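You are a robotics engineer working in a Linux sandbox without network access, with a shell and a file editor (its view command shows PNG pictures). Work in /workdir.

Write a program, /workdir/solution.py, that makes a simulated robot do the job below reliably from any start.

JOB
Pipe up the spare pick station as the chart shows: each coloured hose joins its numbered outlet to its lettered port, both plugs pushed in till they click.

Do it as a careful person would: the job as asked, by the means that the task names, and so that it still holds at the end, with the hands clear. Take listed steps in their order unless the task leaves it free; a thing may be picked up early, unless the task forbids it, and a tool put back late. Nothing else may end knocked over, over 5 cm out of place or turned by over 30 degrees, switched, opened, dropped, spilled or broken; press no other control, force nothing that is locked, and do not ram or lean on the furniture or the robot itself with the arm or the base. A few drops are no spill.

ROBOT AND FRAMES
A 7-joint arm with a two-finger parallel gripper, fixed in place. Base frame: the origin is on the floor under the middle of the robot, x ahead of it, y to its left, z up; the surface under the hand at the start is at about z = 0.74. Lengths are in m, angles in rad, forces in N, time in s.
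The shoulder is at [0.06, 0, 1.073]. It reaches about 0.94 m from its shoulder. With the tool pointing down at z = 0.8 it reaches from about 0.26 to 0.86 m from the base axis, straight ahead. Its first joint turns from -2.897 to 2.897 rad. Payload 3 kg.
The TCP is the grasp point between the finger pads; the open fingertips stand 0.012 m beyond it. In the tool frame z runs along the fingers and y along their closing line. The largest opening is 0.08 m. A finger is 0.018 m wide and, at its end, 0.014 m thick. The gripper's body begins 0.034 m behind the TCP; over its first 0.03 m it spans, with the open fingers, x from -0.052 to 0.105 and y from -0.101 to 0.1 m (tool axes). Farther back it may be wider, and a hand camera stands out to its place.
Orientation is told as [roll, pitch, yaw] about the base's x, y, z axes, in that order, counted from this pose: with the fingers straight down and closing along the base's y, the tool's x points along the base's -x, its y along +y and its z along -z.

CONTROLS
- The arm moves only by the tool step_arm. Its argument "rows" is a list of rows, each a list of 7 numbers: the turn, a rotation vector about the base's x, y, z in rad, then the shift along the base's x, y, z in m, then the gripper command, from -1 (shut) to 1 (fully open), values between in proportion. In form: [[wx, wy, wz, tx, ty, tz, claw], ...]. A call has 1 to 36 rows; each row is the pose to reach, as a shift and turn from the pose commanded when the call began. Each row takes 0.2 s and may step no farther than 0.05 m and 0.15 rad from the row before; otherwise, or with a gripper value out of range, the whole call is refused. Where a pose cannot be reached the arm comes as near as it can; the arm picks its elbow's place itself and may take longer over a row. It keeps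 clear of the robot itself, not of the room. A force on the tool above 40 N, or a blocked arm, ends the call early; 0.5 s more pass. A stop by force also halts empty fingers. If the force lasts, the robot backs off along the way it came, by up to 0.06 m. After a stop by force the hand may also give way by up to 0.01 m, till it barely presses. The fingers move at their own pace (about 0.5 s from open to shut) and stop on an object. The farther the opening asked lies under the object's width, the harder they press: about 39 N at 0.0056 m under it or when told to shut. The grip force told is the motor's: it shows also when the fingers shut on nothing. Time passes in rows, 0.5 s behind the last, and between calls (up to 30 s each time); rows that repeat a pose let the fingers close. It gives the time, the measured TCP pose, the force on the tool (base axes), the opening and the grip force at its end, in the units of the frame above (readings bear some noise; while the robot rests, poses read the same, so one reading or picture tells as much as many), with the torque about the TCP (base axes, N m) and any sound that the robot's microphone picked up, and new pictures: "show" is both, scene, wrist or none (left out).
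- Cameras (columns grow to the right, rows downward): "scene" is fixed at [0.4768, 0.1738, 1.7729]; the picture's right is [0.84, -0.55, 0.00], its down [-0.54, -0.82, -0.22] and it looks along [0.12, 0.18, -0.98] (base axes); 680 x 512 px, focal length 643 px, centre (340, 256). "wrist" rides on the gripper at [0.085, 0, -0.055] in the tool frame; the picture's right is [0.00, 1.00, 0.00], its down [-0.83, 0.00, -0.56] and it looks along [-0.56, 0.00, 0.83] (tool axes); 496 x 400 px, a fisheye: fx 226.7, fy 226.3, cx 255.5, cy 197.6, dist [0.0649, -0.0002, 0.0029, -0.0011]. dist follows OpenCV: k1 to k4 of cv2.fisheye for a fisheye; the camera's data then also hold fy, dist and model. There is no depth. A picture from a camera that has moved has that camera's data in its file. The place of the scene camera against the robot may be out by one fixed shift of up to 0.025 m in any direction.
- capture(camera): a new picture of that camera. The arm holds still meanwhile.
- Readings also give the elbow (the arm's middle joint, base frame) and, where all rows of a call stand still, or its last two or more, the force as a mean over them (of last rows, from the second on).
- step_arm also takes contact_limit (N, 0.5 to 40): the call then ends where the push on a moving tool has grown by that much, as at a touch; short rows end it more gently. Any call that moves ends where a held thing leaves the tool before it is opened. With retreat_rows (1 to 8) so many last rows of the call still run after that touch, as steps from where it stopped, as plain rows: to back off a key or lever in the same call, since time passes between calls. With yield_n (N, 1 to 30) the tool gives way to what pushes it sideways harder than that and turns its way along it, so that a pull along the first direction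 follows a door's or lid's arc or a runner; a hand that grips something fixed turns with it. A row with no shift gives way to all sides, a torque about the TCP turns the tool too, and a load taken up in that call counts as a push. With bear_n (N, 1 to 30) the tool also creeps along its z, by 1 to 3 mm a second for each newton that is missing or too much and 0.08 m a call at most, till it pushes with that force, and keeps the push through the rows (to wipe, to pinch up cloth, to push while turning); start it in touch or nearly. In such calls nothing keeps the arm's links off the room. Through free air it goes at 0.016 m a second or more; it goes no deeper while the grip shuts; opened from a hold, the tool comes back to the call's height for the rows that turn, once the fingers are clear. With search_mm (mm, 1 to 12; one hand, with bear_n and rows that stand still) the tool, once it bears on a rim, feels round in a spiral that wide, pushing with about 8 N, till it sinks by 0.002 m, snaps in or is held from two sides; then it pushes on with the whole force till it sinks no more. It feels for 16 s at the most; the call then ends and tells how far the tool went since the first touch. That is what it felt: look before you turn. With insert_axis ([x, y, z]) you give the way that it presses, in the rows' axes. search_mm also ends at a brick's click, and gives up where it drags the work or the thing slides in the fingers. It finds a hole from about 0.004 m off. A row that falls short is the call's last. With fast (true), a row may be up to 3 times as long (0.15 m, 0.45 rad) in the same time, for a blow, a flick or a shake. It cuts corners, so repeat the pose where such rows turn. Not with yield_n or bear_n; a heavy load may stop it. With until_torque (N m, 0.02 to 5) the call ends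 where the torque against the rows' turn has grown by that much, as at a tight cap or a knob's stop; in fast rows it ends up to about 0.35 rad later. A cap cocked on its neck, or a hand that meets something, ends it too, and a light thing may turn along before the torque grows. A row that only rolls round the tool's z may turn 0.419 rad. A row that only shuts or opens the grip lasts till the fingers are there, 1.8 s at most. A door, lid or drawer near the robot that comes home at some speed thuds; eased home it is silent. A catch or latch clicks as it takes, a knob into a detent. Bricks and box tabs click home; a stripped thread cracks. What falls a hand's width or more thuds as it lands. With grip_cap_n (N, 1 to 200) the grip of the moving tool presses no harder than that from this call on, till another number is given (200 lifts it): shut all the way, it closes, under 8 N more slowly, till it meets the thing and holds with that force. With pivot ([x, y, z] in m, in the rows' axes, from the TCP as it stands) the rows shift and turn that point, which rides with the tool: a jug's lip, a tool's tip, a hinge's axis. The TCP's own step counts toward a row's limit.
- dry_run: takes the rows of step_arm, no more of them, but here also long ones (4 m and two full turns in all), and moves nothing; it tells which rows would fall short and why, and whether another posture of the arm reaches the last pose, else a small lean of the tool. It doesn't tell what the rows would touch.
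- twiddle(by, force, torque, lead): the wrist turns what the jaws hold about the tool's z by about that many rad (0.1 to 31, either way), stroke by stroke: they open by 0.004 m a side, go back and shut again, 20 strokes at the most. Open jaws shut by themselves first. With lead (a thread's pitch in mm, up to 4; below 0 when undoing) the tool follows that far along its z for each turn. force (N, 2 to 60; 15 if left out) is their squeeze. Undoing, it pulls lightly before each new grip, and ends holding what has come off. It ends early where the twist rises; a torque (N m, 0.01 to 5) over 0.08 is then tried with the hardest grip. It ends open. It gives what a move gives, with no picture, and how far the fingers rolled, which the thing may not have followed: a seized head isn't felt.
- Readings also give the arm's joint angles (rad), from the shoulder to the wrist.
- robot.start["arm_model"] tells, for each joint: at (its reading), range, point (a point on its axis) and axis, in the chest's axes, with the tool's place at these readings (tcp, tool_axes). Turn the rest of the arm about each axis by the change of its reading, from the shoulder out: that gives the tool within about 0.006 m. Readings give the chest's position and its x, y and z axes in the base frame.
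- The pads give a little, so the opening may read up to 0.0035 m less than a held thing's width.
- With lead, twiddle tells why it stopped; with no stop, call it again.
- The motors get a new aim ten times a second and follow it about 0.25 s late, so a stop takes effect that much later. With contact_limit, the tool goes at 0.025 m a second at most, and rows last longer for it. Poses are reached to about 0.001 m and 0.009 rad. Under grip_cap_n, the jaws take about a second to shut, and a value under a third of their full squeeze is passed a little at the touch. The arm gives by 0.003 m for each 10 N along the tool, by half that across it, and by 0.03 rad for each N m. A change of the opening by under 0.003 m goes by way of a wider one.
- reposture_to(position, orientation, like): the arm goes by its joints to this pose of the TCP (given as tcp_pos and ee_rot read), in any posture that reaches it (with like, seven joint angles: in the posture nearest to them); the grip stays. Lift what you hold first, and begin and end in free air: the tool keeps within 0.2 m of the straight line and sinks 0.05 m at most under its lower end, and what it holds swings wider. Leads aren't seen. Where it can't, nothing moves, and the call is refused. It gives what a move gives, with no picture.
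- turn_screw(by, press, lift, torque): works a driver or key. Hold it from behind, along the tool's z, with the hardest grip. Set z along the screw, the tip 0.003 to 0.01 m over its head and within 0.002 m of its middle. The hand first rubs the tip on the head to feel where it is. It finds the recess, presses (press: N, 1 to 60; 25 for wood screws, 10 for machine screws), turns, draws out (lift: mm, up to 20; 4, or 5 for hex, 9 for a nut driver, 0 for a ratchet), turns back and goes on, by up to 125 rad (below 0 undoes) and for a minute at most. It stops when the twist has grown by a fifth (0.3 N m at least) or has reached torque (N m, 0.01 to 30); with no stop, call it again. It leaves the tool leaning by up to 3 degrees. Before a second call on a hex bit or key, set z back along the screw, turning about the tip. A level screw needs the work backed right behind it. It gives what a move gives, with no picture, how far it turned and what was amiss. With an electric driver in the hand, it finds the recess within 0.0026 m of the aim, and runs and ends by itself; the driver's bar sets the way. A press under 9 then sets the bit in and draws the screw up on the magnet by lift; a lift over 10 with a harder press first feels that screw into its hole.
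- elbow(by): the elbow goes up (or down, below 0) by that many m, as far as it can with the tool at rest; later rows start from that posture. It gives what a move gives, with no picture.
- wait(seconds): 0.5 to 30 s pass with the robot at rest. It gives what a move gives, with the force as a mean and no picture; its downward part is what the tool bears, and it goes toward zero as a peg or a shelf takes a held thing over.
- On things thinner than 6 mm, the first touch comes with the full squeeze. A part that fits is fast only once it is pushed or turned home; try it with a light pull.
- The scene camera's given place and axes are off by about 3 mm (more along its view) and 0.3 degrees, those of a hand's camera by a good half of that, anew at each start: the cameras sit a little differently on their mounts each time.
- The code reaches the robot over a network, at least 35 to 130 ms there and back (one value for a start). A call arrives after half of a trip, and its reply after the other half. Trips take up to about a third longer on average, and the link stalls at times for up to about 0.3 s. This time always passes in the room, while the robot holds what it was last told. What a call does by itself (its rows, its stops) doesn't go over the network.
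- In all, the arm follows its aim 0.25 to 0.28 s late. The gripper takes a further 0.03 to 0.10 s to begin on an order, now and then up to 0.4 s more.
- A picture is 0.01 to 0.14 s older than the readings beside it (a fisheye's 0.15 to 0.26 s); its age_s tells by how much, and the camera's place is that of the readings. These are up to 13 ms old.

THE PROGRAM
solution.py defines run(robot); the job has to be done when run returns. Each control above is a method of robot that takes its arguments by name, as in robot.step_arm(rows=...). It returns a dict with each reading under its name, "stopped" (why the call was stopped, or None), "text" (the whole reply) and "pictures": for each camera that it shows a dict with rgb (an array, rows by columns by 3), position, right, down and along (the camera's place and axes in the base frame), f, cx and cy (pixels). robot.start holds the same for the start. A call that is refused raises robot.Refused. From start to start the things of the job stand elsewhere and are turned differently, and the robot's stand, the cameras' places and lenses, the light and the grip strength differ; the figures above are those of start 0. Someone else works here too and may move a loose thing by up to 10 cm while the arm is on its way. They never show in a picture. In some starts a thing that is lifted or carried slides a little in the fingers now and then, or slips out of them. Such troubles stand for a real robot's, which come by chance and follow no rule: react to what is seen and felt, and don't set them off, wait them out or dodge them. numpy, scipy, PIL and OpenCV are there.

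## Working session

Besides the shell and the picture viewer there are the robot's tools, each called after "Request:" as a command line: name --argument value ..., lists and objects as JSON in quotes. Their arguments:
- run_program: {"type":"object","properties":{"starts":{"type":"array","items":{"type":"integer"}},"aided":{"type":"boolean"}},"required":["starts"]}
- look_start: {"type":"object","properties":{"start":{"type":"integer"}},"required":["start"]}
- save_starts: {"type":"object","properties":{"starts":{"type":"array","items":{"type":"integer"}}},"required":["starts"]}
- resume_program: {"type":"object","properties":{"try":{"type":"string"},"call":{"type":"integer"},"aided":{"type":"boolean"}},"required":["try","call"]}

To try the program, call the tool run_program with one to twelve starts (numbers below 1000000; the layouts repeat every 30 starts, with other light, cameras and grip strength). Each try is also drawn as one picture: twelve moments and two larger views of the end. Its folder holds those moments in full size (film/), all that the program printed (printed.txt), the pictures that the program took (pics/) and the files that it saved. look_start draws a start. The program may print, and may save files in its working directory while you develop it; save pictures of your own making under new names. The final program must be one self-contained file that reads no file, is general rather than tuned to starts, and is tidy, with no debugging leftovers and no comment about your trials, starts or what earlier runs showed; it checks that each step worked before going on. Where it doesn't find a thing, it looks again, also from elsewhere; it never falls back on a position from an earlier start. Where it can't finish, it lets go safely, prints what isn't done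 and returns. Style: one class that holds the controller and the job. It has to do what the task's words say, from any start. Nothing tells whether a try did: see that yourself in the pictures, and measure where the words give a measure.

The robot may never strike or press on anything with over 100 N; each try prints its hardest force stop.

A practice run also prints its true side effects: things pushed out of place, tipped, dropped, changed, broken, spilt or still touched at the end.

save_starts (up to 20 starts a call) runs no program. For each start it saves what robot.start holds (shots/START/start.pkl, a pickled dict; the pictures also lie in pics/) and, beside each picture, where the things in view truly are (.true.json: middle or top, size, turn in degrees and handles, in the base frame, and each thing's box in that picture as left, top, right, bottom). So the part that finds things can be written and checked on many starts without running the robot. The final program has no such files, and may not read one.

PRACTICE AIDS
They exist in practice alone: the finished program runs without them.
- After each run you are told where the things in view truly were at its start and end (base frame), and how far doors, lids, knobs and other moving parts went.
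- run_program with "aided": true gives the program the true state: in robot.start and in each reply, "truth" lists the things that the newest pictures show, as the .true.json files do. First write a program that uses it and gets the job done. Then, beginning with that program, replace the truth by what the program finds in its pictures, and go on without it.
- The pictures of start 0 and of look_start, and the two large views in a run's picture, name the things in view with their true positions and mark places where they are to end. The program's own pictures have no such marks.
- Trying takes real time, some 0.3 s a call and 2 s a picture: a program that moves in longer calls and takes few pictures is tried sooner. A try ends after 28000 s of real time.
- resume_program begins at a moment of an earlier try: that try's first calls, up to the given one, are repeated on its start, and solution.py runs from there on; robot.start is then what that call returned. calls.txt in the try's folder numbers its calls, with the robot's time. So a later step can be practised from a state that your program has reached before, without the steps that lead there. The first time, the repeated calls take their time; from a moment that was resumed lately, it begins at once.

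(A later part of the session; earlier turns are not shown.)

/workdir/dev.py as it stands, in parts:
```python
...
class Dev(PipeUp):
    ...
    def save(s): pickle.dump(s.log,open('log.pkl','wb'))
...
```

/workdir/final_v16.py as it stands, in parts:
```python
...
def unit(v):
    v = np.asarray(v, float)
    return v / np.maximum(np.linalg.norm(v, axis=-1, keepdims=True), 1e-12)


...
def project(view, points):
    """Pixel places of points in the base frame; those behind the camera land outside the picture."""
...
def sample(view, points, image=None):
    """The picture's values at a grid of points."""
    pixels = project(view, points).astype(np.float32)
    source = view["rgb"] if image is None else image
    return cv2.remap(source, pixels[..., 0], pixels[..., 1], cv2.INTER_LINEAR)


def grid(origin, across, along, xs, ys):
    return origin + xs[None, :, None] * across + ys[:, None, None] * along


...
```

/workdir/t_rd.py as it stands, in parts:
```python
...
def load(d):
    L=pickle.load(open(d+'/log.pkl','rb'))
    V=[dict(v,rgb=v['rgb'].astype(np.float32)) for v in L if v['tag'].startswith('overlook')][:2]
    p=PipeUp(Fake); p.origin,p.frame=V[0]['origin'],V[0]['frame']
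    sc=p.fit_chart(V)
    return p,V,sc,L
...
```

```bash
cd /workdir && cmp solution.py final_v16.py && echo "solution.py is final_v16"; ls runs/054_start246 runs/054_start246/film runs/054_start246/pics | head -50; wc -l runs/054_start246/calls.txt runs/053_start246/calls.txt; head -5 runs/054_start246/calls.txt; tail -3 runs/054_start246/calls.txt; diff runs/053_start246/calls.txt runs/054_start246/calls.txt | head -20
```

```text
solution.py is final_v16
runs/054_start246:
calls.txt
film
film.png
pics
printed.txt
solution.py

runs/054_start246/film:
00_0s.png
01_26s.png
02_68s.png
03_94s.png
04_127s.png
05_182s.png
06_233s.png
07_326s.png
08_406s.png
09_505s.png
10_698s.png
11_718s.png

runs/054_start246/pics:
513_scene.json
513_scene.png
513_wrist.json
513_wrist.png
  464 runs/054_start246/calls.txt
  463 runs/053_start246/calls.txt
  927 total
1 3.6 s step_arm
2 3.7 s capture
3 7.4 s step_arm
4 7.4 s capture
5 10.8 s step_arm
462 714.0 s step_arm
463 715.5 s step_arm
464 717.9 s step_arm
8,9c8,9
< 8 13.7 s capture
< 9 17.1 s step_arm
---
> 8 13.6 s capture
> 9 17.0 s step_arm
11,13c11,13
< 11 19.0 s step_arm
< 12 20.7 s reposture_to
< 13 26.1 s step_arm
---
> 11 18.9 s step_arm
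> 12 20.6 s reposture_to
> 13 26.0 s step_arm
15,167c15,167
< 15 29.5 s capture
< 16 30.7 s step_arm
< 17 32.5 s reposture_to
< 18 38.0 s step_arm
< 19 40.9 s step_arm
```

View /workdir/runs/054_start246/film.png

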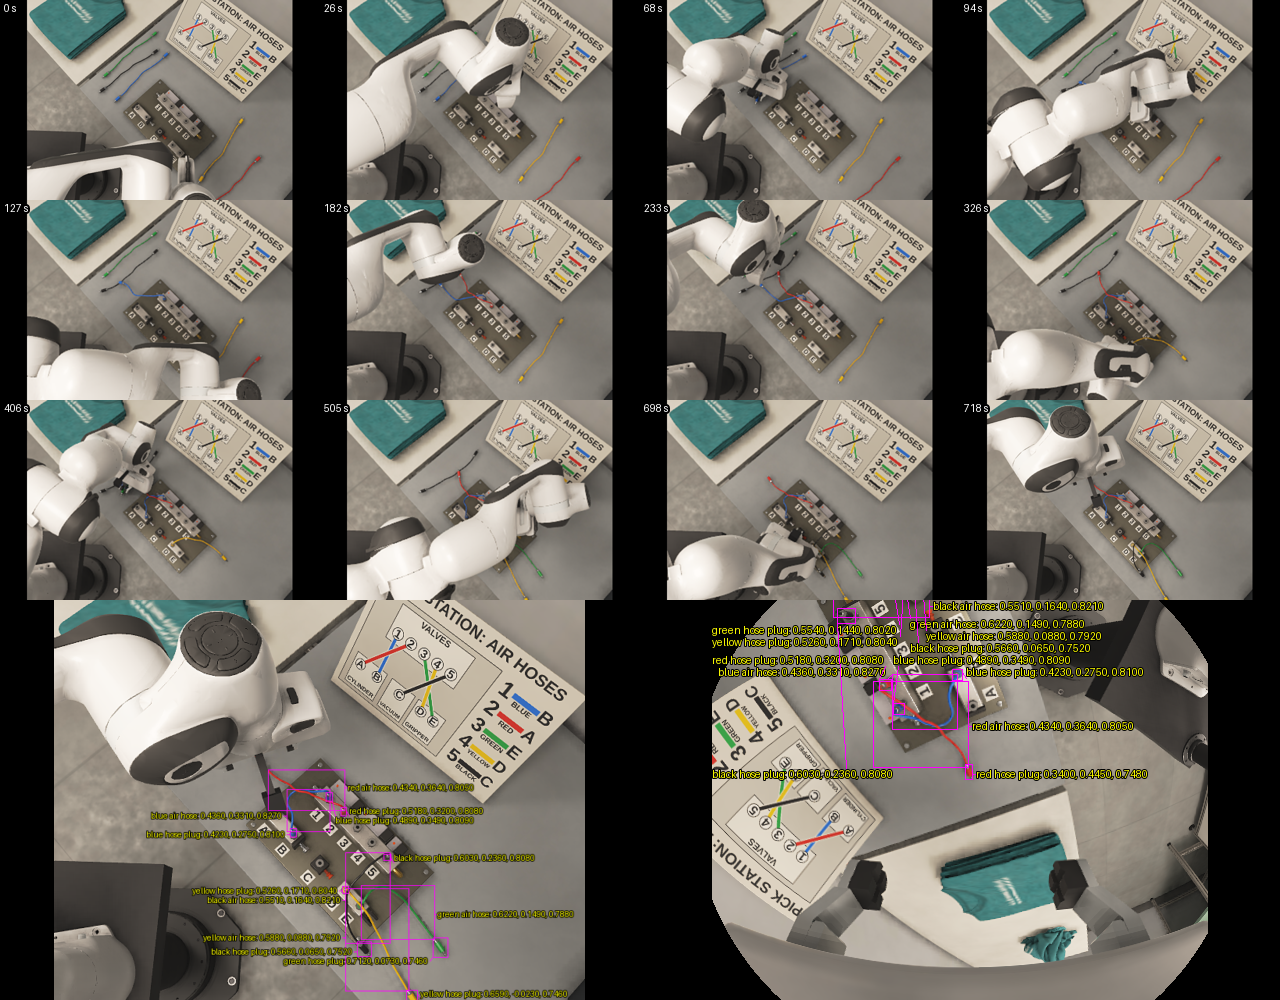

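```bash
cd /workdir && cat runs/053_start246/pics/494_wrist.json; echo; cat > t_246.py <<'EOF'
import glob, json
import numpy as np, cv2
from PIL import Image
import final_v16 as F
seat = np.array([0.518, 0.320, 0.808])
nb = {"blue1": np.array([0.490, 0.349, 0.809])}
tiles, views = [], []
for p in sorted(glob.glob("runs/053_start246/pics/*_wrist.json"))[-34:]:
    d = json.load(open(p))
    rgb = np.array(Image.open(p.replace(".json", ".png")).convert("RGB"), np.float32)
    v = {"rgb": rgb, "position": np.array(d["position"]), "axes": np.array([d["right"], d["down"], d["along"]]),
         "focal": np.array([d["f"], d["fy"]]), "centre": np.array([d["cx"], d["cy"]]), "dist": np.array(d["dist"])}
    px = F.project(v, seat)
    dist = np.linalg.norm(seat - v["position"])
    if 10 < px[0] < 486 and 10 < px[1] < 390:
        ray = F.unit(seat - v["position"]); side = F.unit(np.cross(ray, F.UP)); down = np.cross(ray, side)
        steps = np.arange(-120, 120) * 0.0005
        t = np.uint8(np.clip(F.sample(v, F.grid(seat, side, down, steps, steps)) * 1.3, 0, 255)).copy()
        cv2.circle(t, (120, 120), 30, (255, 255, 0), 1)
        cv2.putText(t, p.split("/")[-1][:3] + " %.2f" % dist, (4, 16), 0, 0.5, (255, 255, 0), 1)
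        tiles.append(t)
tiles = tiles[-15:]
tiles += [tiles[0] * 0] * (-len(tiles) % 5)
Image.fromarray(np.vstack([np.hstack(tiles[k:k + 5]) for k in range(0, len(tiles), 5)])).save("v/red246.png")
EOF
python3 t_246.py
```

```text
{"position": [0.4233, 0.1306, 0.8335], "right": [-0.8664, 0.4994, 0.0003], "down": [0.0401, 0.0692, 0.9968], "along": [0.4978, 0.8636, -0.0799], "f": 226.7, "cx": 255.5, "cy": 197.6, "fy": 226.3, "dist": [0.0649, -0.0002, 0.0029, -0.0011], "model": "fisheye", "age_s": 0.21}
```

View /workdir/v/red246.png

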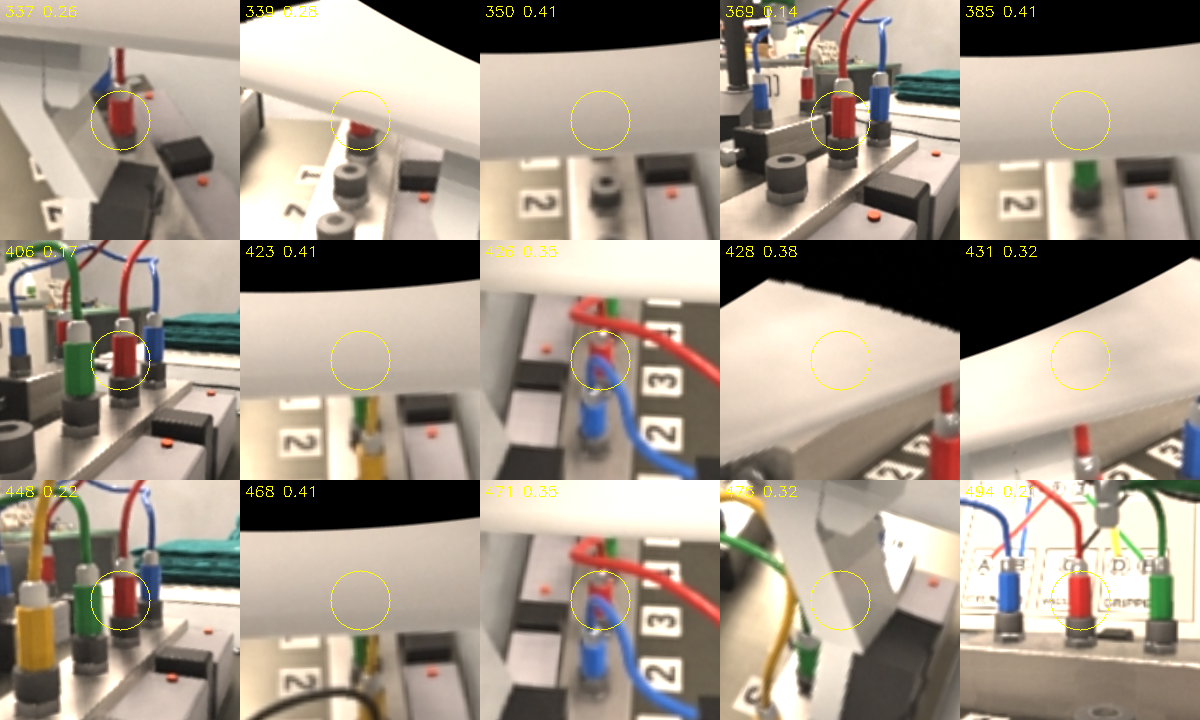

